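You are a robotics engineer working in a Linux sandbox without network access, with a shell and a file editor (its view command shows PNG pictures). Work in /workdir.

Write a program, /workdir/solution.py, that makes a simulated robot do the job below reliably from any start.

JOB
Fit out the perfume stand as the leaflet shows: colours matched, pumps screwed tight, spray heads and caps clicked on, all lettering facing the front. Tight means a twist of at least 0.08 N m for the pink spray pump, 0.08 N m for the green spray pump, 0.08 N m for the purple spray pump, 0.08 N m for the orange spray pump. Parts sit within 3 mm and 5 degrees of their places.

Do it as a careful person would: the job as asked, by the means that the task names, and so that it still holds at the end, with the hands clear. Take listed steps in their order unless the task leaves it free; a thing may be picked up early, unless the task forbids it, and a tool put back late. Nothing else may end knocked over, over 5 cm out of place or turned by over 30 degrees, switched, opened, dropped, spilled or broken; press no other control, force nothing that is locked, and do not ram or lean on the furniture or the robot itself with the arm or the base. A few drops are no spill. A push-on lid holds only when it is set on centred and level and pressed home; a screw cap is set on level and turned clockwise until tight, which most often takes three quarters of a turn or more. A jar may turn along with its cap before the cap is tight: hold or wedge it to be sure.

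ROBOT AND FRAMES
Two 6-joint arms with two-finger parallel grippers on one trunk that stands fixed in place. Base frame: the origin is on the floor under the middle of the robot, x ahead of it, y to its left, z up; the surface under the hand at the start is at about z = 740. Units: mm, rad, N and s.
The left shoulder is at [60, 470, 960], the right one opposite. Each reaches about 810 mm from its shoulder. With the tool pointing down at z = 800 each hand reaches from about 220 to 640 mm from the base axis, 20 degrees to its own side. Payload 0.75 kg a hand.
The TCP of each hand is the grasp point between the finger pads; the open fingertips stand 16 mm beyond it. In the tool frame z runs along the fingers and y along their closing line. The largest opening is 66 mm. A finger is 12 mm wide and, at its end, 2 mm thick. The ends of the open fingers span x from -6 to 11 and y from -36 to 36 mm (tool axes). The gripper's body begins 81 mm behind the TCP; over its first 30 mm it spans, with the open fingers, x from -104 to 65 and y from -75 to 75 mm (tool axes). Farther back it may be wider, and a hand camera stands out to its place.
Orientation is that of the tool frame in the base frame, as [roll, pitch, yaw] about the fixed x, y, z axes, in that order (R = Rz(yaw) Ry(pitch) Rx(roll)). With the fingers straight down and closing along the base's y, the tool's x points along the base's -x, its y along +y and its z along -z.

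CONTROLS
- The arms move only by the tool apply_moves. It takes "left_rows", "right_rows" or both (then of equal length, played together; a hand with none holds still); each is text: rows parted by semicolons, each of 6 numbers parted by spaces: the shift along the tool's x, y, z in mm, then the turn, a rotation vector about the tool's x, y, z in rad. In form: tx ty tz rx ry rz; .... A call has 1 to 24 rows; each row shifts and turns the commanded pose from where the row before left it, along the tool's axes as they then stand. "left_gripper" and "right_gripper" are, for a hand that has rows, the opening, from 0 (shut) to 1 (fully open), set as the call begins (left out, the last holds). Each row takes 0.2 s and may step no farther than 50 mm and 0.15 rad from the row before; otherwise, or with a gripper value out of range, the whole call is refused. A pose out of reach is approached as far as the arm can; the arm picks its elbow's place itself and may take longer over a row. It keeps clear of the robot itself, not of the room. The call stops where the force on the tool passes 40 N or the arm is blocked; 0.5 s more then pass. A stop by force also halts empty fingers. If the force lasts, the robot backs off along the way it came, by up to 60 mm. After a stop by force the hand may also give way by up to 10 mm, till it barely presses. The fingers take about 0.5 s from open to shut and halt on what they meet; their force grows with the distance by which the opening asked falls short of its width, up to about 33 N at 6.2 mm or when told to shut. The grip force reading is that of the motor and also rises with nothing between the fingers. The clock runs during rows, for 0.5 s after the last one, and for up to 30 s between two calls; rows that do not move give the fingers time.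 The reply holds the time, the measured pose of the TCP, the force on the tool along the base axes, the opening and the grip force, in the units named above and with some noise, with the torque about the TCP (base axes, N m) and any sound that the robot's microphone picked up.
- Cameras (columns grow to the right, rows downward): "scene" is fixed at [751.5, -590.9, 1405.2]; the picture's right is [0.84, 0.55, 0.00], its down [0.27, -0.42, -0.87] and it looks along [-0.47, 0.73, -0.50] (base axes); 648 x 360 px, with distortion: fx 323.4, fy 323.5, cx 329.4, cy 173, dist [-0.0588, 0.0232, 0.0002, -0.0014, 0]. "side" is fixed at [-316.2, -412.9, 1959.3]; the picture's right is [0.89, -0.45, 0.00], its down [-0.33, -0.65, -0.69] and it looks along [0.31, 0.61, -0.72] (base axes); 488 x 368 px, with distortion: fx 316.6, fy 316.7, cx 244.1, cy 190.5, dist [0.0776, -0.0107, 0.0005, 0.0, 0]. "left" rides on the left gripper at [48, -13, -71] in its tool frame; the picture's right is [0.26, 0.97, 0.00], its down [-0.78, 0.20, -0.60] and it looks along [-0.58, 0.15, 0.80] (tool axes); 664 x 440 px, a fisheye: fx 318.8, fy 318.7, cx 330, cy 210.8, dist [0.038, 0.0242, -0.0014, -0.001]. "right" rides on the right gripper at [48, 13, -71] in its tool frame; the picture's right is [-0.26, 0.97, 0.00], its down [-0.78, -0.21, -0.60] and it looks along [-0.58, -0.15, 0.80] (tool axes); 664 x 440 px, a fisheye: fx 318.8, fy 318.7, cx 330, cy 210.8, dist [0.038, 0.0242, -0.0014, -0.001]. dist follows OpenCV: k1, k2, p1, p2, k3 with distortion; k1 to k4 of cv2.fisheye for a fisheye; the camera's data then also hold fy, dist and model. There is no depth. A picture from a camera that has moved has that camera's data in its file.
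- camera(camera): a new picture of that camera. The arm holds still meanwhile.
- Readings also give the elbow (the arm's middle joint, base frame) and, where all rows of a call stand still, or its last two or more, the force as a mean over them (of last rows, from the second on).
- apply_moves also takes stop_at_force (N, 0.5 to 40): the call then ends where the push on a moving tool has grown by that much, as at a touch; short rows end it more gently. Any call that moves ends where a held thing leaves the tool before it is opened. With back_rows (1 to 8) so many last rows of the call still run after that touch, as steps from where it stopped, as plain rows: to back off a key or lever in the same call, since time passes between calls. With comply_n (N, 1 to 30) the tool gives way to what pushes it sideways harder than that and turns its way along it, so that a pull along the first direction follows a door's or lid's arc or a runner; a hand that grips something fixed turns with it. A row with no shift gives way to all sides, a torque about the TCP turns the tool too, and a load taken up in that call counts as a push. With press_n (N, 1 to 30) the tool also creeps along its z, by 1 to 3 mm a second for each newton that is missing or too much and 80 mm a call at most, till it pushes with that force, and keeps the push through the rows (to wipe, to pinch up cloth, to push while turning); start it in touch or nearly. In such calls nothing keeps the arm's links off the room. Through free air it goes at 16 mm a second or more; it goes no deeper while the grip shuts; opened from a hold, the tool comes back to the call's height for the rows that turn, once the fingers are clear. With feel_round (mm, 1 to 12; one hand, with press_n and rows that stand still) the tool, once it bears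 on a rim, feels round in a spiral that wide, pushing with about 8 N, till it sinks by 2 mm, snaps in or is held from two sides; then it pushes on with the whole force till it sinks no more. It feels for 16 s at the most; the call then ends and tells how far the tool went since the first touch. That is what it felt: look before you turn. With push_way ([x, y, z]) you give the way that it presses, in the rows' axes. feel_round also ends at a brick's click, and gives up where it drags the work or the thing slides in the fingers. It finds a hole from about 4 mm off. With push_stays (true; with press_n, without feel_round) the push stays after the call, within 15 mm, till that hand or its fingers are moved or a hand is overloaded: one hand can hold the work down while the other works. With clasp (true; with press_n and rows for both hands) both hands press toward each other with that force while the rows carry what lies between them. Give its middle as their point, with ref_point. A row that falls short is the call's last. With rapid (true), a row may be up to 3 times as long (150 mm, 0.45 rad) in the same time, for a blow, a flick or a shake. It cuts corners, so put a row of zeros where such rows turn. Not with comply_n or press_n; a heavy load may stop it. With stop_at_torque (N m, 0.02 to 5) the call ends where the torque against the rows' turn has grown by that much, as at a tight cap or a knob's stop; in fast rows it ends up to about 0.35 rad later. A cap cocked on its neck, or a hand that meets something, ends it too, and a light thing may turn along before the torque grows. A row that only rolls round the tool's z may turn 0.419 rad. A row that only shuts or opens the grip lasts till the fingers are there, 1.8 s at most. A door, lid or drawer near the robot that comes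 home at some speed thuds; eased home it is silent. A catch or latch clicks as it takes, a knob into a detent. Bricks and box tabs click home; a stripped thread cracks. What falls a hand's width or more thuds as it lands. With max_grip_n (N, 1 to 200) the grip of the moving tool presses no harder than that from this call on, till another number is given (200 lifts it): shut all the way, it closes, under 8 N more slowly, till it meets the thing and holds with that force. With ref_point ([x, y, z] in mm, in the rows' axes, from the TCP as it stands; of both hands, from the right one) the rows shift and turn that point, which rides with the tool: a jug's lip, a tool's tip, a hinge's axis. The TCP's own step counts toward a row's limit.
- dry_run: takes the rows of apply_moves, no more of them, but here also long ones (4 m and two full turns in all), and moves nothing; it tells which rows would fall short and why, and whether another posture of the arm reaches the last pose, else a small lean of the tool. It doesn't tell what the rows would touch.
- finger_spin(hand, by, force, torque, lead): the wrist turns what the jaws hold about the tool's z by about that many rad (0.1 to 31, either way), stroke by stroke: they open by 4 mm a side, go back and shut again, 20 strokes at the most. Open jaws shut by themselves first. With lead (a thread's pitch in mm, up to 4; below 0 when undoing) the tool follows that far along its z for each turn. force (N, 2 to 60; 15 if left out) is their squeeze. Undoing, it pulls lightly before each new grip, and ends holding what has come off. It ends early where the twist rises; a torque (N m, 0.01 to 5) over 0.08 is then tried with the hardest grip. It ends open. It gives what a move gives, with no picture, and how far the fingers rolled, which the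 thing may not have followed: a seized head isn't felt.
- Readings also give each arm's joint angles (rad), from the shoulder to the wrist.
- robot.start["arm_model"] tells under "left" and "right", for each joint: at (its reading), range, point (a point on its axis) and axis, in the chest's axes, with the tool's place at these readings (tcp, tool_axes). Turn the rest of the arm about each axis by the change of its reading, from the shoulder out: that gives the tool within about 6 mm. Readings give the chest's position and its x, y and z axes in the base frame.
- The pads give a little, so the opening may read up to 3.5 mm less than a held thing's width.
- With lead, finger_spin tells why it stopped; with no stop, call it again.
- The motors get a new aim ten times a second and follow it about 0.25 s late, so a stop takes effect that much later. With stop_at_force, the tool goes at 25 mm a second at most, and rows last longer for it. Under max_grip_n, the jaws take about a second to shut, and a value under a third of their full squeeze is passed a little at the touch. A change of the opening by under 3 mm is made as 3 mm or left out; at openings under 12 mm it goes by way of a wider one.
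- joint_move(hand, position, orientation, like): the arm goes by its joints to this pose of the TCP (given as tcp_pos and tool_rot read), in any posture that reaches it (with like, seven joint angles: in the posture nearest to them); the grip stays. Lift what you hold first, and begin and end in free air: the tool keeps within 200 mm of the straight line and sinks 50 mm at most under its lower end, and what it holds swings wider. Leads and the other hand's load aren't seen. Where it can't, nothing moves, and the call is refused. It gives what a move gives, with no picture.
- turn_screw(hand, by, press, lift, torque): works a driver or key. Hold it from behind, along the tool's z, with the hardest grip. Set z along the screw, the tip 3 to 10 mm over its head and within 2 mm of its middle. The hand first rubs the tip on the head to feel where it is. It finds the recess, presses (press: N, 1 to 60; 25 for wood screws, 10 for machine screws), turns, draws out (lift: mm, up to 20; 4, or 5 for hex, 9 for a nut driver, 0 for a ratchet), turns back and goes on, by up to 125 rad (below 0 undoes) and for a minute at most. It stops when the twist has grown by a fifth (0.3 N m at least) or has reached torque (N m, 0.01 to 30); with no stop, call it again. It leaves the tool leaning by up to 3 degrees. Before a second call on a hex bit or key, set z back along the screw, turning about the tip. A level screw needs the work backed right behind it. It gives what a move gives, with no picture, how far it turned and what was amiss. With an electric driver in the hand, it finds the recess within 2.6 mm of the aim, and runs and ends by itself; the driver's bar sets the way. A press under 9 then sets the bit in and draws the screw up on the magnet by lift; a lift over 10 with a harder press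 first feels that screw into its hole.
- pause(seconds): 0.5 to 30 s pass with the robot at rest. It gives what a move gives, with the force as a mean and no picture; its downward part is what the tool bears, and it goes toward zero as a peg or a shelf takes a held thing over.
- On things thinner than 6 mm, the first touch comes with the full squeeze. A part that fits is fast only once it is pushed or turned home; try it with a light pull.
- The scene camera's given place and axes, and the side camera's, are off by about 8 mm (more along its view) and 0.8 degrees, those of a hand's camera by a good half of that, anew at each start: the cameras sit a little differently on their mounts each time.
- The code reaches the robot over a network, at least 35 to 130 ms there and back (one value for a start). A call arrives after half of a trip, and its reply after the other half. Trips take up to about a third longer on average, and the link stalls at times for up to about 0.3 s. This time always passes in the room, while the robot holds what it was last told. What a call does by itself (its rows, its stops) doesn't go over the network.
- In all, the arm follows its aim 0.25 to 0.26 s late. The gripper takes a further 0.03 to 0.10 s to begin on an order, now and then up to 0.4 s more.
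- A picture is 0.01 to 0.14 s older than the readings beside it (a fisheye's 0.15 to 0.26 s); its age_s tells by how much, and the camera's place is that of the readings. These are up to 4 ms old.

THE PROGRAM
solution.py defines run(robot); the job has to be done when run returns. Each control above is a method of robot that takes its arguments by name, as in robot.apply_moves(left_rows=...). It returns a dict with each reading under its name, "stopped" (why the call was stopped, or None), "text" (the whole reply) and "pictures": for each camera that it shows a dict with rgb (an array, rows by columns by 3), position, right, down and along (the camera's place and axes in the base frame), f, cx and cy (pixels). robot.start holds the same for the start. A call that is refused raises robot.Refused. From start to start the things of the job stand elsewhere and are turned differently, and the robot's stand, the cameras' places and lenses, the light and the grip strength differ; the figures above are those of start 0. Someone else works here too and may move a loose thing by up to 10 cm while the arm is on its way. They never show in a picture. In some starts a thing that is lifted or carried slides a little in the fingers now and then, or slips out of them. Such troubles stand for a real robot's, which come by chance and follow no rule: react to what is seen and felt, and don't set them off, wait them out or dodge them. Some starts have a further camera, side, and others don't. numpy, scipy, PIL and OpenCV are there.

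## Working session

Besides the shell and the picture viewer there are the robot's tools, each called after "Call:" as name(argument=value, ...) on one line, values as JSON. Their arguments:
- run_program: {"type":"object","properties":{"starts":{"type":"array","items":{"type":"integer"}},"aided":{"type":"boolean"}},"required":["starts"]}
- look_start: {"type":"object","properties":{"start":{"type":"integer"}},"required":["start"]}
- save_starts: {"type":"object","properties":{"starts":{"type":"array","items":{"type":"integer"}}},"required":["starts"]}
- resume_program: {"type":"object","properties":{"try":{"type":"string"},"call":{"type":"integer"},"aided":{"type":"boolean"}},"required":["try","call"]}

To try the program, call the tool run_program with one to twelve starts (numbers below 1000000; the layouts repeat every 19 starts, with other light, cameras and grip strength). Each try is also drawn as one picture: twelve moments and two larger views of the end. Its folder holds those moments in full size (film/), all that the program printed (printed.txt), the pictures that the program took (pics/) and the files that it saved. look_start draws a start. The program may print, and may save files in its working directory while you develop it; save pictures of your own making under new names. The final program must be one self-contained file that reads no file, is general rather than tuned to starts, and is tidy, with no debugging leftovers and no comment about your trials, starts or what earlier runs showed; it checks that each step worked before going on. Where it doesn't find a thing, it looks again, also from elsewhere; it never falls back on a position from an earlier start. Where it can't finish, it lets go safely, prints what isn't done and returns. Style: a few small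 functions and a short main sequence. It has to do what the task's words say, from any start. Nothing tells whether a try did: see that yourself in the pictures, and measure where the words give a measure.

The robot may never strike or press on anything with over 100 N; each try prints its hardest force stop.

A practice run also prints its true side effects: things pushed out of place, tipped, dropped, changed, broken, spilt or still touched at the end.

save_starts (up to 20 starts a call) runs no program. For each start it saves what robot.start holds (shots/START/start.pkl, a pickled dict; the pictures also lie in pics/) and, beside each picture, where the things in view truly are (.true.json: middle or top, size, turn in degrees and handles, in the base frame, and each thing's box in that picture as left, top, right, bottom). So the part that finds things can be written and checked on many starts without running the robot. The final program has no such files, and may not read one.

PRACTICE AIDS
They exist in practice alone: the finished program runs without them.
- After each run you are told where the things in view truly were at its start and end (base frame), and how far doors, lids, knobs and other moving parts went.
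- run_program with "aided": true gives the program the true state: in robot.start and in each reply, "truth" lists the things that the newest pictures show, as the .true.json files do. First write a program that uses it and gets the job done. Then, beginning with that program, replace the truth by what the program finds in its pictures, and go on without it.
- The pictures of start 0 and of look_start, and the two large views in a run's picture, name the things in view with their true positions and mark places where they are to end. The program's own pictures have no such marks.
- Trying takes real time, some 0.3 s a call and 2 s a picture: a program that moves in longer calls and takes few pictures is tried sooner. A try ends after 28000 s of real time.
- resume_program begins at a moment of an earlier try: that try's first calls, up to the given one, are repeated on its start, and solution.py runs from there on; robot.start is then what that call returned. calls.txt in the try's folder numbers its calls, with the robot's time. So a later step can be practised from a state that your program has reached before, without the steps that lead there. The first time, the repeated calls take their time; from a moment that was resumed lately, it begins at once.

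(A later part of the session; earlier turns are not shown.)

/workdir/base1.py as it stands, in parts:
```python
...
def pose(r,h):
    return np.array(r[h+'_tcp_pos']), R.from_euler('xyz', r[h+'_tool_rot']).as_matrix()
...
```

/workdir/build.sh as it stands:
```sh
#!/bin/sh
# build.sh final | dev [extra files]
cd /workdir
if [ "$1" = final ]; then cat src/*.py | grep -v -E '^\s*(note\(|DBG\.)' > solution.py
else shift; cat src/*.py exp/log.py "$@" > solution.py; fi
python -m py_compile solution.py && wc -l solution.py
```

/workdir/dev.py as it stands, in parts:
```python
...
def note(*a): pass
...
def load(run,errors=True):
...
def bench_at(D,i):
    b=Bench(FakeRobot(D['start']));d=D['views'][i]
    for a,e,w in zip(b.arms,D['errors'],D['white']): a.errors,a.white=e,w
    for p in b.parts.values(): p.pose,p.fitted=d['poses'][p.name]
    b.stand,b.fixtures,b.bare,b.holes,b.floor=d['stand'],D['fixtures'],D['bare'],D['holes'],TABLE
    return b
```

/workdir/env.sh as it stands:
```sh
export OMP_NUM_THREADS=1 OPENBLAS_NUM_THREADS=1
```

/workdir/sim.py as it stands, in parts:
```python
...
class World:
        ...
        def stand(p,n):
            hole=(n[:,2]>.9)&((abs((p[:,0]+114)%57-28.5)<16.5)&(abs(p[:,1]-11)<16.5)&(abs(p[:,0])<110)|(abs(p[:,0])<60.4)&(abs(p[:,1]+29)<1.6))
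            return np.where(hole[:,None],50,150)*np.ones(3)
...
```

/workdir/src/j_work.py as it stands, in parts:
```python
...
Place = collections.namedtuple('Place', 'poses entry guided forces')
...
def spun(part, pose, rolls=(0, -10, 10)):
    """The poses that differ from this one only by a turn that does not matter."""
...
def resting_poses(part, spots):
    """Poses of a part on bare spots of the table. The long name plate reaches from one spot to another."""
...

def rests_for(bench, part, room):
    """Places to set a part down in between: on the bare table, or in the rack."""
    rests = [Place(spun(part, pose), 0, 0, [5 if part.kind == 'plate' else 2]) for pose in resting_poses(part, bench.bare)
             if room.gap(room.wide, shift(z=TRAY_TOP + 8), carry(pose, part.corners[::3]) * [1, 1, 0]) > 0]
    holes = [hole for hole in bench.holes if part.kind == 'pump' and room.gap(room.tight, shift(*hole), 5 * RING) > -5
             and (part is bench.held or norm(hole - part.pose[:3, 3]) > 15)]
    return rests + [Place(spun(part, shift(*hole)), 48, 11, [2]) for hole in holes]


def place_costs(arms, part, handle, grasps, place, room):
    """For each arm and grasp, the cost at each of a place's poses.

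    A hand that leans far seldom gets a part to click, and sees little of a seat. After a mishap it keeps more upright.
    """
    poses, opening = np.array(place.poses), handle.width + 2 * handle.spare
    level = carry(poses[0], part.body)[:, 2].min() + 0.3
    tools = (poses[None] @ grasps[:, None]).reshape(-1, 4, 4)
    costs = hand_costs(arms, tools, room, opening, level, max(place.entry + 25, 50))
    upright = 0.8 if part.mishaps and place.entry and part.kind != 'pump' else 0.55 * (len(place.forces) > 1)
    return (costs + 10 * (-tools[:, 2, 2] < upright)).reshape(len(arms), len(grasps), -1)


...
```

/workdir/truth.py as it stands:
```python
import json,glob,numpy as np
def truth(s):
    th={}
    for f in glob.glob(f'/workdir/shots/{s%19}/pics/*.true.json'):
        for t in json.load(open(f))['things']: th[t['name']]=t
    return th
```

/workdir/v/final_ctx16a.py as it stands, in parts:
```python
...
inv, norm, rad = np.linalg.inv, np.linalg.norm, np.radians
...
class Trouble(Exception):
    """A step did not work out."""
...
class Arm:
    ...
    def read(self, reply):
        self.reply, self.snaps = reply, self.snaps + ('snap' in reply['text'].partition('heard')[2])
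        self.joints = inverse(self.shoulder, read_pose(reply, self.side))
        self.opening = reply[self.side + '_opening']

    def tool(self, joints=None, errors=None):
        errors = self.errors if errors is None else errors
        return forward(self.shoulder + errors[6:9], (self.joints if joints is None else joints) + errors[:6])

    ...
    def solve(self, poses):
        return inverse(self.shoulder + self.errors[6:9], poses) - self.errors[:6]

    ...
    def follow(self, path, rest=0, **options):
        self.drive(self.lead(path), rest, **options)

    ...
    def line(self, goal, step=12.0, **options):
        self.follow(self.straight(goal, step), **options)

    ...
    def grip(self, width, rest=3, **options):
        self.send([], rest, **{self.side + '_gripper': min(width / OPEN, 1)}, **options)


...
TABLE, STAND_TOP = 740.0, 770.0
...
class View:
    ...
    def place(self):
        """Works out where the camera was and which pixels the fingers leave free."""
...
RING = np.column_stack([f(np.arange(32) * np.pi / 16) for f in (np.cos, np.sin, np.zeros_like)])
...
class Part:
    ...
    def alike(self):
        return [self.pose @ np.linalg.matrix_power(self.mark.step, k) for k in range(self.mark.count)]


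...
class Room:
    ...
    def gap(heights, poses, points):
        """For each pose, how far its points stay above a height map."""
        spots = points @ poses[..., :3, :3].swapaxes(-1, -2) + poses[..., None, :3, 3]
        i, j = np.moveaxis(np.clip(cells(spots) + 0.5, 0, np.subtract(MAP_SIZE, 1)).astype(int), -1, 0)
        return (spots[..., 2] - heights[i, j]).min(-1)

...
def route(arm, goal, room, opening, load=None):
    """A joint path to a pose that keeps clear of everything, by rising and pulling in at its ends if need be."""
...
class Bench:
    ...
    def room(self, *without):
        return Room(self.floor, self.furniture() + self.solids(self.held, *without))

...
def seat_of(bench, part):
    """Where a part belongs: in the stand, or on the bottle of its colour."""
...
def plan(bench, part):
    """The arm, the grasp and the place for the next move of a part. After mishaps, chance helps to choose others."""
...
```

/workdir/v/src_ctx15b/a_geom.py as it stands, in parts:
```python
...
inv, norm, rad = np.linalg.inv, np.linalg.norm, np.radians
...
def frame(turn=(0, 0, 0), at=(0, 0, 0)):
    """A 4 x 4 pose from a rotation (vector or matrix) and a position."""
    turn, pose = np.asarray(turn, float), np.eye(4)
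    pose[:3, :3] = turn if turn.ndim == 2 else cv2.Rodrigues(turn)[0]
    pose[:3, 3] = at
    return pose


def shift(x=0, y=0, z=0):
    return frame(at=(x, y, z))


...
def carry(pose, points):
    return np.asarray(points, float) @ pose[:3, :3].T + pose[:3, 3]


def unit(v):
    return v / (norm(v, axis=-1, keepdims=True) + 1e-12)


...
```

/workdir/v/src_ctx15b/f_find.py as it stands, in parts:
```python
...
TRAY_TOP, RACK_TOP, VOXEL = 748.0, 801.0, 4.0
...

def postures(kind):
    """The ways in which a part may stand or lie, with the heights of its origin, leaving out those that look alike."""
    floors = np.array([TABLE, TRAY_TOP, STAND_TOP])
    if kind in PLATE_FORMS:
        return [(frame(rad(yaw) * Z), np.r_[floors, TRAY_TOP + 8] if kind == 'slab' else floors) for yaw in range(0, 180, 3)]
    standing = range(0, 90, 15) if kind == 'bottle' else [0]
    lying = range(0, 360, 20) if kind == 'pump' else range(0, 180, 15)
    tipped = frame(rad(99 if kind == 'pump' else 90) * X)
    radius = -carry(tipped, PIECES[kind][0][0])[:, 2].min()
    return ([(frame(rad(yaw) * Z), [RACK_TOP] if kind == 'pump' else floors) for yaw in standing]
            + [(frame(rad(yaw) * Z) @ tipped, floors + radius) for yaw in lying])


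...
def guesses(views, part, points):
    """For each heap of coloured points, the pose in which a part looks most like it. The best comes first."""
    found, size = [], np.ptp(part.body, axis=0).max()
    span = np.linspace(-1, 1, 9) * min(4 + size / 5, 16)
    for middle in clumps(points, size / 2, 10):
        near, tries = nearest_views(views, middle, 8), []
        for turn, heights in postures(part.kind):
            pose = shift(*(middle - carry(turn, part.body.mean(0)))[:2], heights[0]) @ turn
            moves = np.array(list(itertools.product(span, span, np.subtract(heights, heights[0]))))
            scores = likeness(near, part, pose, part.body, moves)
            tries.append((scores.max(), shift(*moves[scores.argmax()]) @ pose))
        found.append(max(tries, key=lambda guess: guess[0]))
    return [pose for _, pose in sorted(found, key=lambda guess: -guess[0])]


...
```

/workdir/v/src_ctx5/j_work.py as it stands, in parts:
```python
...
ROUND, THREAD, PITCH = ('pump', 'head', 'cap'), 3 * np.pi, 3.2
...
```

View /workdir/v/rack.png

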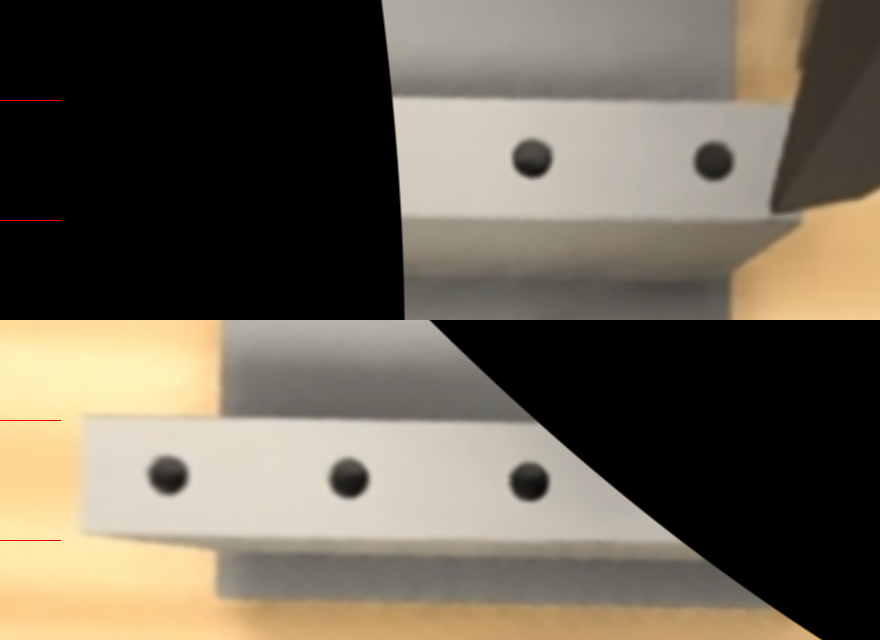

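```bash
cd /workdir && cat sim.py | head -150
```

```text
# crude stand-in world with a renderer, for offline checks of the logic
import glob,sys,pickle,os,shutil
from truth import truth
exec(''.join(open(f).read() for f in sorted(glob.glob('/workdir/src/*.py'))+['/workdir/exp/log.py']))
NAMES={'bottle':'%s perfume bottle','pump':'%s spray pump','head':'%s spray head','cap':'%s perfume cap','plate':'name plate%.0s'}
HEIGHT={'bottle':(0,70),'pump':(-48,27),'head':(0,14),'cap':(0,39.4),'plate':(0,22)}
RGB={'pink':(215,80,130),'green':(50,150,70),'purple':(110,60,170),'orange':(220,95,30),'gold':(200,160,60)}
def faces(c): return np.unique(ConvexHull(c).equations.round(4),axis=0).astype(np.float32)
FACES={k:[faces(c[::2] if len(c)>100 and 0 else c) for c,_ in v] for k,v in PIECES.items()}
class Refused(Exception): pass
class World:
    Refused=Refused
    def __init__(s,n,mishaps=False):
        s.start=st=pickle.load(open(f'/workdir/shots/{n%19}/start.pkl','rb'));st['text']='';T=truth(n);s.rng=np.random.default_rng(n);s.t=0;s.mishaps=mishaps
        s.arms={h:Arm(s,h) for h in('left','right')}
        s.cmd={h:read_pose(st,h) for h in s.arms};s.op={h:66. for h in s.arms};s.held=None;s.force=0;s.twist=0
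        t=T['tester stand'];s.stand=frame(rad(t['yaw'])*Z,(*t['centre'][:2],770));s.parts={}
        g=T['green spray pump'];G=frame(rad(g['yaw']+90)*Z,(*g['centre'][:2],0))
        T['orange perfume cap']=dict(centre=carry(G,(-75,135,767.7)),yaw=0,tilt=0);T['orange spray head']=dict(centre=carry(G,(-140,90,755)),yaw=0,tilt=0)
        for k in STEPS[:4]+STEPS[5:]:
            for c in COLOURS if k!='plate' else ['gold']:
                t=T[NAMES[k]%c];p=Part(k,c);p.pose=frame(rad(t['yaw'])*Z,t['centre'])@frame(rad(t['tilt'])*X)@frame(s.rng.integers(4)*np.pi/2*Z*(t['tilt']>5))@shift(z=-sum(HEIGHT[k])/2);p.snapped=False;s.parts[k,c]=p
        for f in glob.glob('/workdir/v/det_*.pkl'):
            if int(f.split('start')[1][:-4])%19==n%19:
                for name,P in pickle.load(open(f,'rb'))['poses'].items():
                    c,k=name.split()
                    if P is not None and P[2,2]<.5 and k!='head':
                        p=s.parts[k,c];az=np.arctan2(P[1,2],P[0,2]);p.pose=frame((az+np.pi/2)*Z,P[:3,3])@frame(rad(100 if k=='pump' else 90)*X)@frame(s.rng.integers(4)*np.pi/2*Z)
        P=s.parts['plate','gold'].pose
        s.fix=[(carry(G,block(15,89,740,801)+[0,67.5,0]),(150,150,150)),(carry(G,block(90,95,740,748)+[-70,67.5,0]),(120,125,130)),(carry(P,block(66,9,-9,8)),(140,140,140))]
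        s.holes=[carry(G,(0,45*i,801)) for i in range(4)];s.holder=P
        foot=shift(s.stand[0,3]+200,s.stand[1,3]);s.leaflet=[carry(foot, block(70 - 0.18 * z, 235, TABLE, TABLE + z + 15) + (64 + 0.18 * z) * X) for z in range(0, 300, 15)]
        s.inside=None;s.rays={};s.warned=set()
    def warn(s,*a):
        if a[:2] not in s.warned: note('!!SIM',*a)
        s.warned.add(a[:2])
    def floor_for(s,p):
        """lowest z of the part's origin here"""
        o=p.pose[:3,3];low=(carry(p.pose,p.corners)-o)[:,2].min();up=p.pose[2,2]>.98;seat=None
        if p.kind in('bottle','plate'):
            spots=[s.stand@shift(*q) for q in (POCKETS if p.kind=='bottle' else [SLOT])]+([s.holder@shift(z=9)] if p.kind=='plate' else [])
            for q in spots:
                d=carry(inv(q),carry(p.pose,np.zeros(3)))
                if up and abs(d[1])<(1.5 if p.kind=='bottle' else 2.5) and abs(d[0])<(2 if p.kind=='bottle' else 8):
                    h=-20 if p.kind=='bottle' else -9;return q[2,3]+h,q@shift(z=h)
        else:
            b=s.parts['bottle',p.colour].pose
            if up and norm((o-b[:3,3])[:2])<2 and b[2,2]>.9:
                h={'pump':63-4.8*min(p.turned/THREAD,1),'head':77.7+6.5*(not p.snapped),'cap':59.9+1.5*(not p.snapped)}[p.kind]
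                return b[2,3]+h,b@shift(z=h)
            if up and norm((o-b[:3,3])[:2])<12 and b[2,2]>.9: return b[2,3]+SEATS[p.kind][0]+SEATS[p.kind][1],None
            for q in s.holes:
                if up and p.kind=='pump' and norm((o-q)[:2])<3: return 801,shift(*q)
        d=carry(inv(s.stand),o)
        if abs(d[0])<120 and abs(d[1])<42: return 770-low,None
        for c,_ in s.fix:
            if outside([c],np.array([[o[0],o[1],744]]))[0]<0: return c[:,2].max()-low,None
        return 740-low,None
    def drop(s):
        h,p,hold=s.held;s.held=None
        if s.inside is not None and p.pose[2,3]<s.inside[1]: p.pose[:2,3]=s.inside[0][:2,3]
        s.inside=None;z,seat=s.floor_for(p)
        if p.pose[2,3]-z>4: s.warn('fell',p.name,p.pose[2,3]-z)
        ang=np.degrees(np.arccos(p.pose[2,2].clip(-1,1)))
        if ang<15: p.pose=frame(yaw_of(p.pose)*Z,p.pose[:3,3])
        p.pose[2,3]=z
        if seat is not None: p.pose[:3,3]=seat[:3,3]
        if seat is not None and p.kind in('bottle','plate'): p.pose=seat@frame(np.round(yaw_of(inv(seat)@p.pose)/np.pi*2)*np.pi/2*Z)
    def apply_moves(s,**k):
        text='';stopped=None;s.t+=.5
        for h,a in s.arms.items():
            if h+'_rows' not in k: continue
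            rows=k[h+'_rows'].split(';');assert 1<=len(rows)<=24;s.t+=.2*len(rows)
            if h+'_gripper' in k:
                w=k[h+'_gripper']*66;assert 0<=w<=66.001;T=a.tool()
                if w<s.op[h] and not(s.held and s.held[0]==h):
                    for p,H in [(p,H) for p in s.parts.values() for H in HANDLES[p.kind]]:
                        c=carry(inv(T)@p.pose,H.height*Z)
                        if p.kind=='plate': c=min((carry(inv(T)@p.pose,(a_,0,H.height)) for a_ in(40,-40)),key=norm)
                        if abs(c[1])<s.op[h]/2 and abs(c[0]-PAD)<(48 if p.kind=='plate' else 8) and abs(c[2]-H.depth)<6 and w<H.width:
                            note('   sim grasp',p.name,c-[PAD,0,H.depth]);s.seated=s.floor_for(p)[1] is not None and p.kind=='pump' and p.pose[2,3]>803
                            p.handle=H;s.held=h,p,shift(y=-c[1])@inv(T)@p.pose;w=H.width-.6;break
                elif s.held and s.held[0]==h:
                    if w>s.held[1].handle.width: s.drop()
                    else: w=s.op[h]
                s.op[h]=w
            for row in rows:
                v=np.array(row.split(),float);assert norm(v[:3])<=50 and (norm(v[3:])<=.15 or (abs(v[5])<=.419 and not v[3:5].any())),row
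                s.cmd[h]=s.cmd[h]@frame(v[3:],v[:3]);aim=inverse(a.shoulder,s.cmd[h])
                if np.isnan(aim).any() or not within_limits(aim,-.12): s.warn('limits',str(np.round(aim,1)));s.cmd[h]=a.tool();continue
                a.joints=a.outcome([aim+s.rng.normal(0,.0004,6)]);s.force=0
                if s.held and s.held[0]==h:
                    _,p,hold=s.held
                    if s.seated and abs(v[5])>.05 and not v[3:5].any():
                        p.turned+=v[5];s.twist=.21 if p.turned>THREAD else .08;p.pose[2,3]=s.floor_for(p)[0];s.held=h,p,inv(a.tool())@p.pose;continue
                    if p.kind=='plate':
                        p.pose=a.tool()@hold;c=carry(p.pose,p.corners);low=c[c[:,2].argmin()];g=carry(a.tool(),12.3*Z)
                        q=min((s.stand@shift(*SLOT),s.holder@shift(z=9)),key=lambda q:norm(q[:3,3]-low));d=carry(inv(q),low)
                        s.slot=abs(d[0])<70 and (abs(d[1])<2 or getattr(s,'slot',0) and d[2]<0);fl=q[2,3]-9*s.slot
                        if low[2]<fl and norm(d)<90 and abs(p.pose[2,0])>.02:
                            p.pose=frame((fl-low[2])/100*unit(np.cross(low-g,Z)),g)@shift(*-g)@p.pose;s.held=h,p,inv(a.tool())@p.pose
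                        s.twist=np.sign(v[5])*(.2 if s.slot and d[2]<-1 else .03);continue
                    was=p.pose;p.pose=a.tool()@hold;z,seat=s.floor_for(p)
                    if seat is None and s.inside is not None and p.pose[2,3]<s.inside[1]: q=p.pose;p.pose=s.inside[0].copy();z,seat=s.floor_for(p);p.pose=q
                    s.inside=None if seat is None else (seat,seat[2,3]+(SEATS[p.kind][1] if p.kind!='head' else 2.5))
                    pen=z-p.pose[2,3]
                    if pen>0:
                        pre=a.preload(a.joints,1);give=(a.tool()@hold)[2,3]-(a.tool(a.joints+pre)@hold)[2,3];s.force=pen/give
                        if s.force>12 and seat is not None and p.kind in('head','cap') and not p.snapped: p.snapped=True;text='heard: snap';z-={'head':6.5,'cap':1.5}[p.kind];pen=max(z-p.pose[2,3],0)
                        if s.force>30: s.warn('force',p.name,s.force)
                        a.joints=a.joints-pre*pen/give;p.pose=a.tool()@hold
                    if s.mishaps and not s.seated and p.pose[2,3]-z>30 and s.rng.random()<.004:
                        s.held=None;p.pose=frame(s.rng.uniform(0,6)*Z,p.pose[:3,3])@frame(np.pi/2*X*(p.kind!='plate'));p.pose[2,3]=s.floor_for(p)[0];s.op[h]=0;stopped='the held thing left the tool';note('   sim slip',p.name,p.pose[:3,3]);break
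                T=a.tool();pts=carry(T,np.vstack([finger_points(s.op[h]),BODY]))
                if pts[:,2].min()<740: s.warn('table',str(int(s.t)),pts[:,2].min())
                for p in s.parts.values():
                    if (not s.held or p is not s.held[1]) and norm(p.middle()-T[:3,3])<200:
                        for name,q in (('finger',pts),)+((('load',carry(s.held[1].pose,s.held[1].corners)),) if s.held and s.held[1].colour!=p.colour else ()):
                            l=carry(inv(p.pose),q);l=l[norm(l,axis=1)<90]
                            if len(l):
                                d=min((l@f[:,:3].T+f[:,3]).max(1).min() for f in FACES[p.kind])
                                if d<-.8: s.warn(name+' hits',p.name,d)
        r={'stopped':stopped,'time':s.t,'text':text}
        for h,a in s.arms.items():
            P=a.tool();r[h+'_tcp_pos']=P[:3,3];r[h+'_tool_rot']=Rotation.from_matrix(P[:3,:3]).as_euler('xyz');r[h+'_opening']=s.op[h];r[h+'_gripper_force']=0;r[h+'_contact_force']=[0,0,s.force];r[h+'_wrist_torque']=[0,0,s.twist]
        return r
    def camera(s,camera):
        a=s.arms[camera];a.opening=s.op[camera];pic=dict(s.start['pictures'][camera]);v=View.__new__(View);_view_init(v,a,pic);H,W=pic['rgb'].shape[:2];K=2
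        if camera not in s.rays: s.rays[camera]=(v.ray((np.stack(np.meshgrid(np.arange(W*K),np.arange(H*K)),-1)+.5)/K-.5)@v.eye[:3,:3]).astype(np.float32)
        R=s.rays[camera];img=np.empty((H*K,W*K,3),np.float32);img[:]=(205,175,125);dep=np.full((H*K,W*K),1e9,np.float32)
        def solid(pose,corners,F,shade):
            M=inv(pose)@v.eye;c=carry(inv(M),corners)
            if (c[:,2]<=0).all(): return
            px=v.lens(np.vstack([c,(c+c[::-1])/2,(c+np.roll(c,1,0))/2,(c+np.roll(c,2,0))/2,(c+np.roll(c,4,0))/2]))*K;lo=np.clip(px.min(0)-14,0,(W*K,H*K)).astype(int);hi=np.clip(px.max(0)+14,0,(W*K,H*K)).astype(int)
            if (hi<=lo).any(): return
            sl=np.s_[lo[1]:hi[1],lo[0]:hi[0]];d=R[sl]@M[:3,:3].T.astype(np.float32);o=M[:3,3].astype(np.float32);h=F[:,:3]@o+F[:,3]
            tin=np.zeros(d.shape[:2],np.float32);tout=np.full(d.shape[:2],1e9,np.float32);face=np.zeros(d.shape[:2],int)
            for i,f in enumerate(F):
                dn=d@f[:3]
                with np.errstate(all='ignore'): t=-h[i]/dn
                if h[i]>0: t=np.where(dn<0,t,1e9);face[t>tin]=i;tin=np.maximum(tin,t)
                else: tout=np.minimum(tout,np.where(dn>0,t,1e9))
            m=(tin<tout)&(tin<dep[sl])&(tin<1e8)
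            n=F[face[m],:3];col=shade(o+d[m]*tin[m][:,None],n)*(.78+.22*(n@pose[:3,:3].T)@[.3,.35,.89])[:,None]
            img[sl][m]=col;dep[sl][m]=tin[m]
        def stand(p,n):
            hole=(n[:,2]>.9)&((abs((p[:,0]+114)%57-28.5)<16.5)&(abs(p[:,1]-11)<16.5)&(abs(p[:,0])<110)|(abs(p[:,0])<60.4)&(abs(p[:,1]+29)<1.6))
            return np.where(hole[:,None],50,150)*np.ones(3)
        c=block(120,42.5,-30,0);solid(s.stand,c,faces(c),stand)
        for c,col in s.fix: solid(np.eye(4),c,faces(c),lambda p,n:np.tile(col,(len(p),1)))
```

```bash
cd /workdir && . ./env.sh && python - <<'E'
def sub(p,old,new):
    s=open(p).read(); assert s.count(old)==1,(p,old); open(p,'w').write(s.replace(old,new))
sub('src/j_work.py','''def rests_for(bench, part, room):
    """Places to set a part down in between: on the bare table, or in the rack."""
    rests = [Place(spun(part, pose), 0, 0, [5 if part.kind == 'plate' else 2]) for pose in resting_poses(part, bench.bare)
             if room.gap(room.wide, shift(z=TRAY_TOP + 8), carry(pose, part.corners[::3]) * [1, 1, 0]) > 0]
''','''def rests_for(bench, part, room):
    """Places to set a part down in between: on the bare table, or in or on the rack.

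    On top of the rack, a hand that leans too far for the table can stand a head or a cap up.
    """
    poses = [pose for pose in resting_poses(part, bench.bare)
             if room.gap(room.wide, shift(z=TRAY_TOP + 8), carry(pose, part.corners[::3]) * [1, 1, 0]) > 0]
    if part.kind in ('head', 'cap') and part.pose[2, 2] < 0.5:
        perches = [shift(*a + 22 * unit(b - a)) for a, b in itertools.permutations(bench.holes, 2) if norm(b - a) < 100]
        poses += [pose for pose in perches if room.gap(room.tight, pose, 15 * RING) > -5]
    rests = [Place(spun(part, pose), 0, 0, [5 if part.kind == 'plate' else 2]) for pose in poses]
''')
sub('src/j_work.py','''    upright = 0.8 if part.mishaps and place.entry and part.kind != 'pump' else 0.55 * (len(place.forces) > 1)
    return (costs + 10 * (-tools[:, 2, 2] < upright)).reshape(len(arms), len(grasps), -1)
''','''    limits = [45, 56] * (len(place.forces) > 1) + [37] * bool(part.mishaps and place.entry and part.kind != 'pump')
    return (costs + 10 * (-tools[:, 2, 2, None] < np.cos(rad(limits))).sum(1)).reshape(len(arms), len(grasps), -1)
''')
sub('src/f_find.py','''def postures(kind):
    """The ways in which a part may stand or lie, with the heights of its origin, leaving out those that look alike."""
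    floors = np.array([TABLE, TRAY_TOP, STAND_TOP])
''','''def postures(part):
    """The ways in which a part may stand or lie, with the heights of its origin, leaving out those that look alike."""
    kind, floors = part.kind, np.array([TABLE, TRAY_TOP, STAND_TOP])
''')
sub('src/f_find.py','''    standing = range(0, 90, 15) if kind == 'bottle' else [0]
''','''    standing = {'bottle': range(0, 90, 15), 'pump': []}.get(kind, [0])
''')
sub('src/f_find.py','''    return ([(frame(rad(yaw) * Z), [RACK_TOP] if kind == 'pump' else floors) for yaw in standing]
            + [(frame(rad(yaw) * Z) @ tipped, floors + radius) for yaw in lying])
''','''    racked = kind == 'pump' or kind in ROUND and part.moves > 0
    return ([(np.eye(4), [RACK_TOP])] * racked + [(frame(rad(yaw) * Z), floors) for yaw in standing]
            + [(frame(rad(yaw) * Z) @ tipped, floors + radius) for yaw in lying])
''')
sub('src/f_find.py','postures(part.kind)','postures(part)')
E
grep -n "^rad\|rad =" src/a_geom.py; ./allsim.sh q "17 2 14" "16 6 18"; ls v/sim* 2>/dev/null | head; sed -n 150,200p sim.py
```

```text
13:inv, norm, rad = np.linalg.inv, np.linalg.norm, np.radians
      1 17 calls 607 views 118 sim s 843 cpu 50 BAD [] WARN {}
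      1 2 calls 697 views 128 sim s 1041 cpu 66 BAD [('gold plate', array([-2.6,  2.6,  9. ]))] WARN {, ('finger hits', 'orange cap')}
      1 14 calls 706 views 131 sim s 995 cpu 71 BAD [] WARN {}
      1 16 calls 626 views 122 sim s 877 cpu 50 BAD [] WARN {('finger hits', 'gold plate')}
      1 6 calls 636 views 125 sim s 873 cpu 55 BAD [] WARN {}
      1 18 calls 630 views 125 sim s 870 cpu 59 BAD [] WARN {}
v/sim0:
dev.pkl
trace.txt

v/sim1:
dev.pkl
trace.txt

v/sim10:
dev.pkl
        for c,col in s.fix: solid(np.eye(4),c,faces(c),lambda p,n:np.tile(col,(len(p),1)))
        for P in s.parts.values():
            def shade(p,n):
                col=np.tile(np.array(RGB[P.colour] if painted else (225,225,225),float),(len(p),1))
                if P.kind=='bottle': col[(n[:,1]<-.9)&(p[:,2]>35)&(p[:,2]<55)&(abs(p[:,0])<13)]=230
                if P.kind in('cap','head'): col[(n[:,2]<-.9)&(norm(p[:,:2],axis=1)<HANDLES[P.kind][0].width*.3)]*=.4
                if P.kind=='plate': col[(n[:,1]<-.9)&(p[:,2]>10)&(p[:,2]<17)&(p[:,0]%7<3)]*=.4
                return col
            for (c,painted),F in zip(P.pieces,FACES[P.kind]): solid(P.pose,c,F,shade)
        for fg in fingers(s.op[camera]):
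            c=np.vstack(fg[:2]);solid(a.tool(),c,faces(c),lambda p,n:np.full((len(p),3),40))
        pic['rgb']=(cv2.resize(img,(W,H),interpolation=cv2.INTER_AREA)+s.rng.normal(0,2,(H,W,1))).clip(0,255).astype('u1');s.t+=.1
        return {'pictures':{camera:pic}}
    def verdict(s):
        bad=[]
        for (k,c),p in s.parts.items():
            i=0 if k=='plate' else COLOURS.index(c);goal=s.stand@shift(*(SLOT-9*Z if k=='plate' else POCKETS[i]+Z*{'bottle':-20,'pump':38.2,'head':57.7,'cap':39.9}[k]))
            d=inv(goal)@p.pose
            if norm(d[:3,3])>1 or (k in('bottle','plate') and d[0,0]<.99): bad.append((p.name,d[:3,3].round(1)))
        return bad
def quick_survey(bench):
    w=WORLD;bench.stand=w.stand.copy();bench.fixtures+=w.leaflet;bench.views=[v for a in bench.arms for v in bench.overview(a,1000)];bench.bare=bare_table(bench.views)
    for k,p in bench.parts.items():
        p.pose=shift(*w.rng.normal(0,.7,3))@w.parts[k].pose;p.last=p.middle()
        if p.kind=='bottle': p.pose=p.alike()[w.rng.integers(4)]
        p.evidence=expectation(p);turn_right_way(bench.views,p,bench.solids(p))
    add_holders(bench);bench.floor=TABLE
if __name__=='__main__':
    for n in map(int,sys.argv[2:]):
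        DEV.update(views=[],log=[],calls=0,path='/workdir/v/sim%d'%n);shutil.rmtree(DEV['path'],ignore_errors=True);os.makedirs(DEV['path'])
        WORLD=World(n,'m' in sys.argv[1]);t0=time.time()
        if 'q' in sys.argv[1]: _survey=quick_survey
        run(WORLD);print(n,'calls',DEV['calls'],'views',len(DEV['views']),'sim s',round(WORLD.t),'cpu',round(time.time()-t0),'BAD',WORLD.verdict(),'WARN',WORLD.warned,flush=True)
```

```bash
cd /workdir && . ./env.sh && for n in 17 2 14 16 6 18; do echo == $n; grep -E "TRANSFER .* (cap|plate)|TROUBLE|SIM" v/sim$n/trace.txt | cut -c1-130; done; grep -A40 "TRANSFER gold" v/sim2/trace.txt | grep -v "glide\|lead" | cut -c1-160 | tail -32
```

```text
== 17
c459 t641 v91 TRANSFER pink cap right lean [40. 40.] True [345.1  165.86 809.89]
c487 t677 v96 TRANSFER green cap right lean [20.   20.01] True [334.21 109.99 809.63]
c515 t713 v101 TRANSFER purple cap right lean [50.   39.98] True [323.4   53.96 809.63]
c544 t752 v106 TRANSFER orange cap right lean [0.   0.02] True [312.48  -1.91 809.65]
c575 t795 v112 TRANSFER gold plate left lean [ 0. 11.] True [288.71  85.36 753.73]
c602 t832 v117 !!SIM finger hits purple cap -1.14
== 2
c507 t763 v95 TRANSFER pink cap right lean [15.   14.97] True [479.75 -31.24 809.58]
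c535 t800 v100 TRANSFER green cap right lean [30.   29.99] True [484.55  25.54 809.66]
c562 t833 v105 TRANSFER purple cap right lean [40. 50.] False [285.  70. 740.]
c584 t869 v108 TRANSFER purple cap left lean [5.12 5.01] True [489.55  82.43 809.71]
c612 t907 v113 TRANSFER orange cap right lean [0. 0.] False [265.   0. 740.]
c632 t936 v116 TRANSFER orange cap left lean [0.79 0.02] True [494.57 139.17 809.59]
c662 t979 v122 TRANSFER gold plate left lean [30. 19.] True [527.28  54.69 753.71]
c690 t1019 v127 !!SIM finger hits purple cap -4.29
c690 t1019 v127 !!SIM finger hits orange cap -5.31
== 14
c541 t776 v101 TRANSFER pink cap right lean [30.   29.95] True [450.44  76.06 809.76]
c568 t810 v106 TRANSFER green cap right lean [20.   19.96] True [461.34  20.06 809.7 ]
c595 t843 v111 TRANSFER purple cap right lean [10.    9.95] True [472.19 -35.9  809.82]
c622 t876 v116 TRANSFER orange cap right lean [40. 50.] False [ 540.5  -305.45  801.  ]
c642 t904 v119 TRANSFER orange cap right lean [4.38 4.94] True [483.1  -91.82 809.73]
c673 t947 v125 TRANSFER gold plate left lean [20.  9.] True [426.7  -11.37 753.66]
c700 t980 v130 !!SIM finger hits green cap -1.76
== 16
c439 t620 v88 TRANSFER pink cap right lean [15.   14.96] True [355.32  64.08 809.78]
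c466 t654 v93 TRANSFER green cap right lean [0.   0.05] True [330.38  12.84 809.51]
c495 t693 v99 TRANSFER purple cap right lean [0. 0.] False [ 460.15 -312.94  753.1 ]
c515 t719 v102 TRANSFER purple cap right lean [40.15 50.  ] False [ 389.74 -306.66  801.  ]
c536 t753 v105 TRANSFER purple cap right lean [0.72 0.04] True [305.35 -38.46 809.63]
c564 t789 v110 TRANSFER orange cap right lean [0.   0.04] True [280.39 -89.62 809.75]
c594 t828 v116 TRANSFER gold plate left lean [ 0. 11.] True [280.05   0.91 753.68]
c622 t866 v121 !!SIM finger hits gold plate -1.05
== 6
c470 t651 v95 TRANSFER pink cap right lean [5.   4.96] True [358.06  29.14 809.68]
c498 t686 v100 TRANSFER green cap right lean [0.   0.03] True [362.01 -27.79 809.62]
c525 t721 v105 TRANSFER purple cap right lean [40. 50.] False [ 424.56 -355.    801.  ]
c546 t750 v108 TRANSFER purple cap right lean [0.69 0.03] True [366.01 -84.64 809.66]
c574 t785 v113 TRANSFER orange cap right lean [0.   0.03] True [ 369.95 -141.49  809.53]
c603 t820 v119 TRANSFER gold plate left lean [5. 6.] True [323.77 -54.74 753.7 ]
c631 t860 v124 !!SIM finger hits green cap -1.49
== 18
c465 t645 v95 TRANSFER pink cap right lean [0.   0.03] True [ 419.86 -121.93  809.91]
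c492 t678 v100 TRANSFER green cap right lean [0.   0.02] True [ 366.69 -101.43  809.56]
c519 t710 v105 TRANSFER purple cap right lean [0.   0.03] True [313.42 -80.99 809.65]
c546 t742 v110 TRANSFER orange cap right lean [40. 50.] False [ 432.72 -346.58  801.  ]
c567 t776 v113 TRANSFER orange cap right lean [0.68 0.02] True [260.35 -60.53 809.58]
c597 t815 v119 TRANSFER gold plate left lean [15.  4.] True [350.34 -52.44 753.88]
c625 t857 v124 !!SIM finger hits purple cap -1.11
c662 t979 v122 TRANSFER gold plate left lean [30. 19.] True [527.28  54.69 753.71]
c666 t985 v124 locate gold plate [-0.61 -0.6   0.15] [-0.01  0.1  -0.01] 3.03
c670 t990 v124    sim grasp gold plate [ 0.42  0.11 -0.19]
c671 t991 v124 grip 2.40 0
c677 t1004 v126 stand [-0.07 -0.05 -0.01] [ 0.03 -0.04 -0.  ] 0.88 110
c683 t1012 v127 wagged [-0.18 -1.23 15.49]
c686 t1015 v127 twists (0.20 -0.20 0.20)
c689 t1018 v127 push 3 -5.33 (0 0 0) 3
c690 t1019 v127 !!SIM finger hits purple cap -4.29
c690 t1019 v127 !!SIM finger hits orange cap -5.31
c695 t1031 v128 plate 1 [0. 0. 0. 0. 1. 0. 0. 0. 0.] (1.30 0.75 0.65)
c697 t1041 v128 END cpu 114.28 ()
```

```bash
cd /workdir && . ./env.sh && sed "s#/workdir/src/#/workdir/v/src_ctx15b/#; s#v/sim%d#v/simold%d#" sim.py > simold.py && (timeout 500 python simold.py q 2 21 | grep -v "Not done" | cut -c1-200 & timeout 500 python sim.py q 21 40 | grep -v "Not done" | cut -c1-200; wait); grep -A40 "TRANSFER gold" v/simold2/trace.txt | grep -v "glide\|lead" | cut -c1-160 | tail -12; grep -h -A32 "TRANSFER gold" $(for n in 78 97 116 173 192 211 230; do ls -d runs/0[23]*_start$n/trace.txt 2>/dev/null; done) | grep -E "TRANSFER gold|wagged|push|plate [0-9]" | cut -c1-140 | tail -24; rm simold.py
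```

```text
2 calls 697 views 128 sim s 1041 cpu 65 BAD [('gold plate', array([-2.6,  2.6,  9. ]))] WARN {('finger hits', 'purple cap'), ('finger hits', 'orange cap')}
21 calls 750 views 137 sim s 1120 cpu 76 BAD [] WARN {('finger hits', 'purple cap'), ('finger hits', 'orange cap')}
21 calls 750 views 137 sim s 1120 cpu 76 BAD [] WARN {('finger hits', 'orange cap'), ('finger hits', 'purple cap')}
40 calls 715 views 130 sim s 1073 cpu 75 BAD [] WARN {('finger hits', 'orange cap'), ('finger hits', 'purple cap')}
c662 t979 v122 TRANSFER gold plate left lean [30. 19.] True [527.28  54.69 753.71]
c666 t985 v124 locate gold plate [-0.61 -0.6   0.15] [-0.01  0.1  -0.01] 3.03
c670 t990 v124    sim grasp gold plate [ 0.42  0.11 -0.19]
c671 t991 v124 grip 2.40 0
c677 t1004 v126 stand [-0.07 -0.05 -0.01] [ 0.03 -0.04 -0.  ] 0.88 110
c683 t1012 v127 wagged [-0.18 -1.23 15.49]
c686 t1015 v127 twists (0.20 -0.20 0.20)
c689 t1018 v127 push 3 -5.33 (0 0 0) 3
c690 t1019 v127 !!SIM finger hits purple cap -4.29
c690 t1019 v127 !!SIM finger hits orange cap -5.31
c695 t1031 v128 plate 1 [0. 0. 0. 0. 1. 0. 0. 0. 0.] (1.30 0.75 0.65)
c697 t1041 v128 END cpu 64.99 ()
c813 t1333 v161 push 3 -0.59 (10.00 1.20 15.80) 4
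c819 t1345 v162 plate 1 [0. 0. 0. 0. 1. 0. 0. 0. 0.] (5.53 2.37 1.50)
c213 t371 v60 TRANSFER gold plate left lean [30.08 19.  ] True [524.14  52.22 753.95]
c251 t432 v70 push 3 1.71 (-7.50 6.70 20.60) 0
c269 t470 v72 push 5 -4.02 (2.80 3.30 8.00) 0
c277 t486 v74 TRANSFER gold plate right lean [0.15 0.  ] False [325.   0. 740.]
c284 t497 v76 TRANSFER gold plate right lean [0.09 0.  ] False [315.  35. 740.]
c323 t556 v87 push 3 -0.36 (-0.50 0.00 13.30) 0
c342 t596 v89 push 5 -1.93 (3.50 -4.70 10.10) 0
c350 t612 v91 TRANSFER gold plate left lean [20.56  9.  ] True [524.14  52.22 753.95]
c371 t643 v96 wagged [ 2.79 -2.88 22.62]
c390 t666 v99 push 5 -6.50 (1.70 -4.30 3.70) 0
c408 t702 v106 TRANSFER gold plate left lean [20.  9.] True [524.68  51.92 753.7 ]
c429 t734 v111 wagged [ 0.45 -0.15 20.25]
c435 t742 v111 push 3 -4.00 (-2.40 6.40 12.60) 0
c440 t751 v112 plate 1 [0.   0.   0.   0.   0.79 0.21 0.   0.   0.  ] (9.57 3.94 2.75)
c1005 t1603 v204 TRANSFER gold plate left lean [30.03 19.  ] True [524.59  52.29 753.64]
c1027 t1639 v209 wagged [ 0.04 -1.59 16.75]
c1033 t1646 v209 push 3 -1.89 (1.80 2.40 9.70) 3
c1039 t1660 v210 plate 1 [0.   0.   0.   0.   0.97 0.03 0.   0.   0.  ] (6.90 3.03 2.03)
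c801 t1266 v149 TRANSFER gold plate left lean [30.03 19.  ] True [524.6   52.38 753.58]
c823 t1300 v154 wagged [ 0.85 -1.84 17.91]
c829 t1307 v154 push 3 0.18 (-2.40 5.80 8.40) 3
c835 t1321 v155 plate 1 [0.   0.   0.   0.   0.87 0.13 0.   0.   0.  ] (7.22 2.32 2.13)
```

```bash
cd /workdir && . ./env.sh && cat > exp/drophead.py <<'E'

LIMIT = 1900
_pick, DROPS = pick, [1]
def pick(bench, arm, part, grasp):
    _pick(bench, arm, part, grasp)
    if part.kind == 'head' and part.colour == 'green' and DROPS:
        DROPS.pop()
        rng = np.random.default_rng(int(abs(bench.stand[0, 3]) * 1000))
        goals = [shift(z=50) @ p @ inv(bench.hold) for p in seat_of(bench, part).poses]
        try:
            path = route(arm, min(goals, key=lambda g: abs(arm.solve(g) - arm.joints).max()), bench.room(), arm.opening, bench.load())
            arm.follow(path[:int(rng.integers(1, 3))])
            arm.line(shift(z=5) @ arm.tool() @ frame(rng.choice([-0.45, 0.45]) * X))
        except NoWay: pass
        arm.grip(30)
        note('DROP', (arm.tool() @ bench.hold)[:3, 3])
        raise Trouble('dropped')
E
cat > t102.py <<'E'
from dev import *
D=pickle.load(open('runs/036_start321/dev.pkl','rb'))
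for vi in (129,153,188,203,218):
  for m in (0,1,3):
    b=bench_at(D,vi); part=b.parts['cap','purple']; part.mishaps=m; part.moves=m+1
    arm,grasp,place=plan(b,part)
    print(vi,m,arm.side,np.degrees(np.arccos(-np.array([(p @ grasp)[2, 2] for p in (part.pose, place.poses[0])]).clip(-1, 1))),place.poses[0][:3,3],place.poses[0][2,2].round(2))
E
timeout 300 python t102.py; ./build.sh final; python lint.py; ./build.sh dev exp/drophead.py; cp -r src v/src_ctx16b
```

```text
129 0 right [49.96 40.03] [325.69  54.81 810.63] 1.0
129 1 right [39.96 50.  ] [ 392.27 -158.37  801.  ] 1.0
129 3 right [39.96 50.  ] [ 392.25 -114.37  801.  ] 1.0
153 0 right [30.57 60.  ] [ 392.27 -158.37  801.  ] 1.0
153 1 right [30.57 60.  ] [ 392.27 -158.37  801.  ] 1.0
153 3 right [30.57 60.  ] [ 392.25 -114.37  801.  ] 1.0
188 0 right [30.01 60.  ] [ 392.27 -158.37  801.  ] 1.0
188 1 right [30.01 60.  ] [ 392.27 -158.37  801.  ] 1.0
188 3 right [30.01 60.  ] [ 392.35 -113.26  801.  ] 1.0
203 0 right [30.3 60. ] [ 392.27 -158.37  801.  ] 1.0
203 1 right [30.3 60. ] [ 392.35 -113.26  801.  ] 1.0
203 3 right [30.3 60. ] [ 392.35 -113.26  801.  ] 1.0
218 0 right [30.61 60.  ] [ 392.27 -158.37  801.  ] 1.0
218 1 right [30.61 60.  ] [ 392.27 -158.37  801.  ] 1.0
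218 3 right [30.61 60.  ] [ 392.25 -114.37  801.  ] 1.0
1952 solution.py
undefined set()
unused {'__init__', '_', 'run'}
attrs never read set()
long outlines 26
long measure_hold 25
max line 130 over 130: 0
[]
2061 solution.py
```

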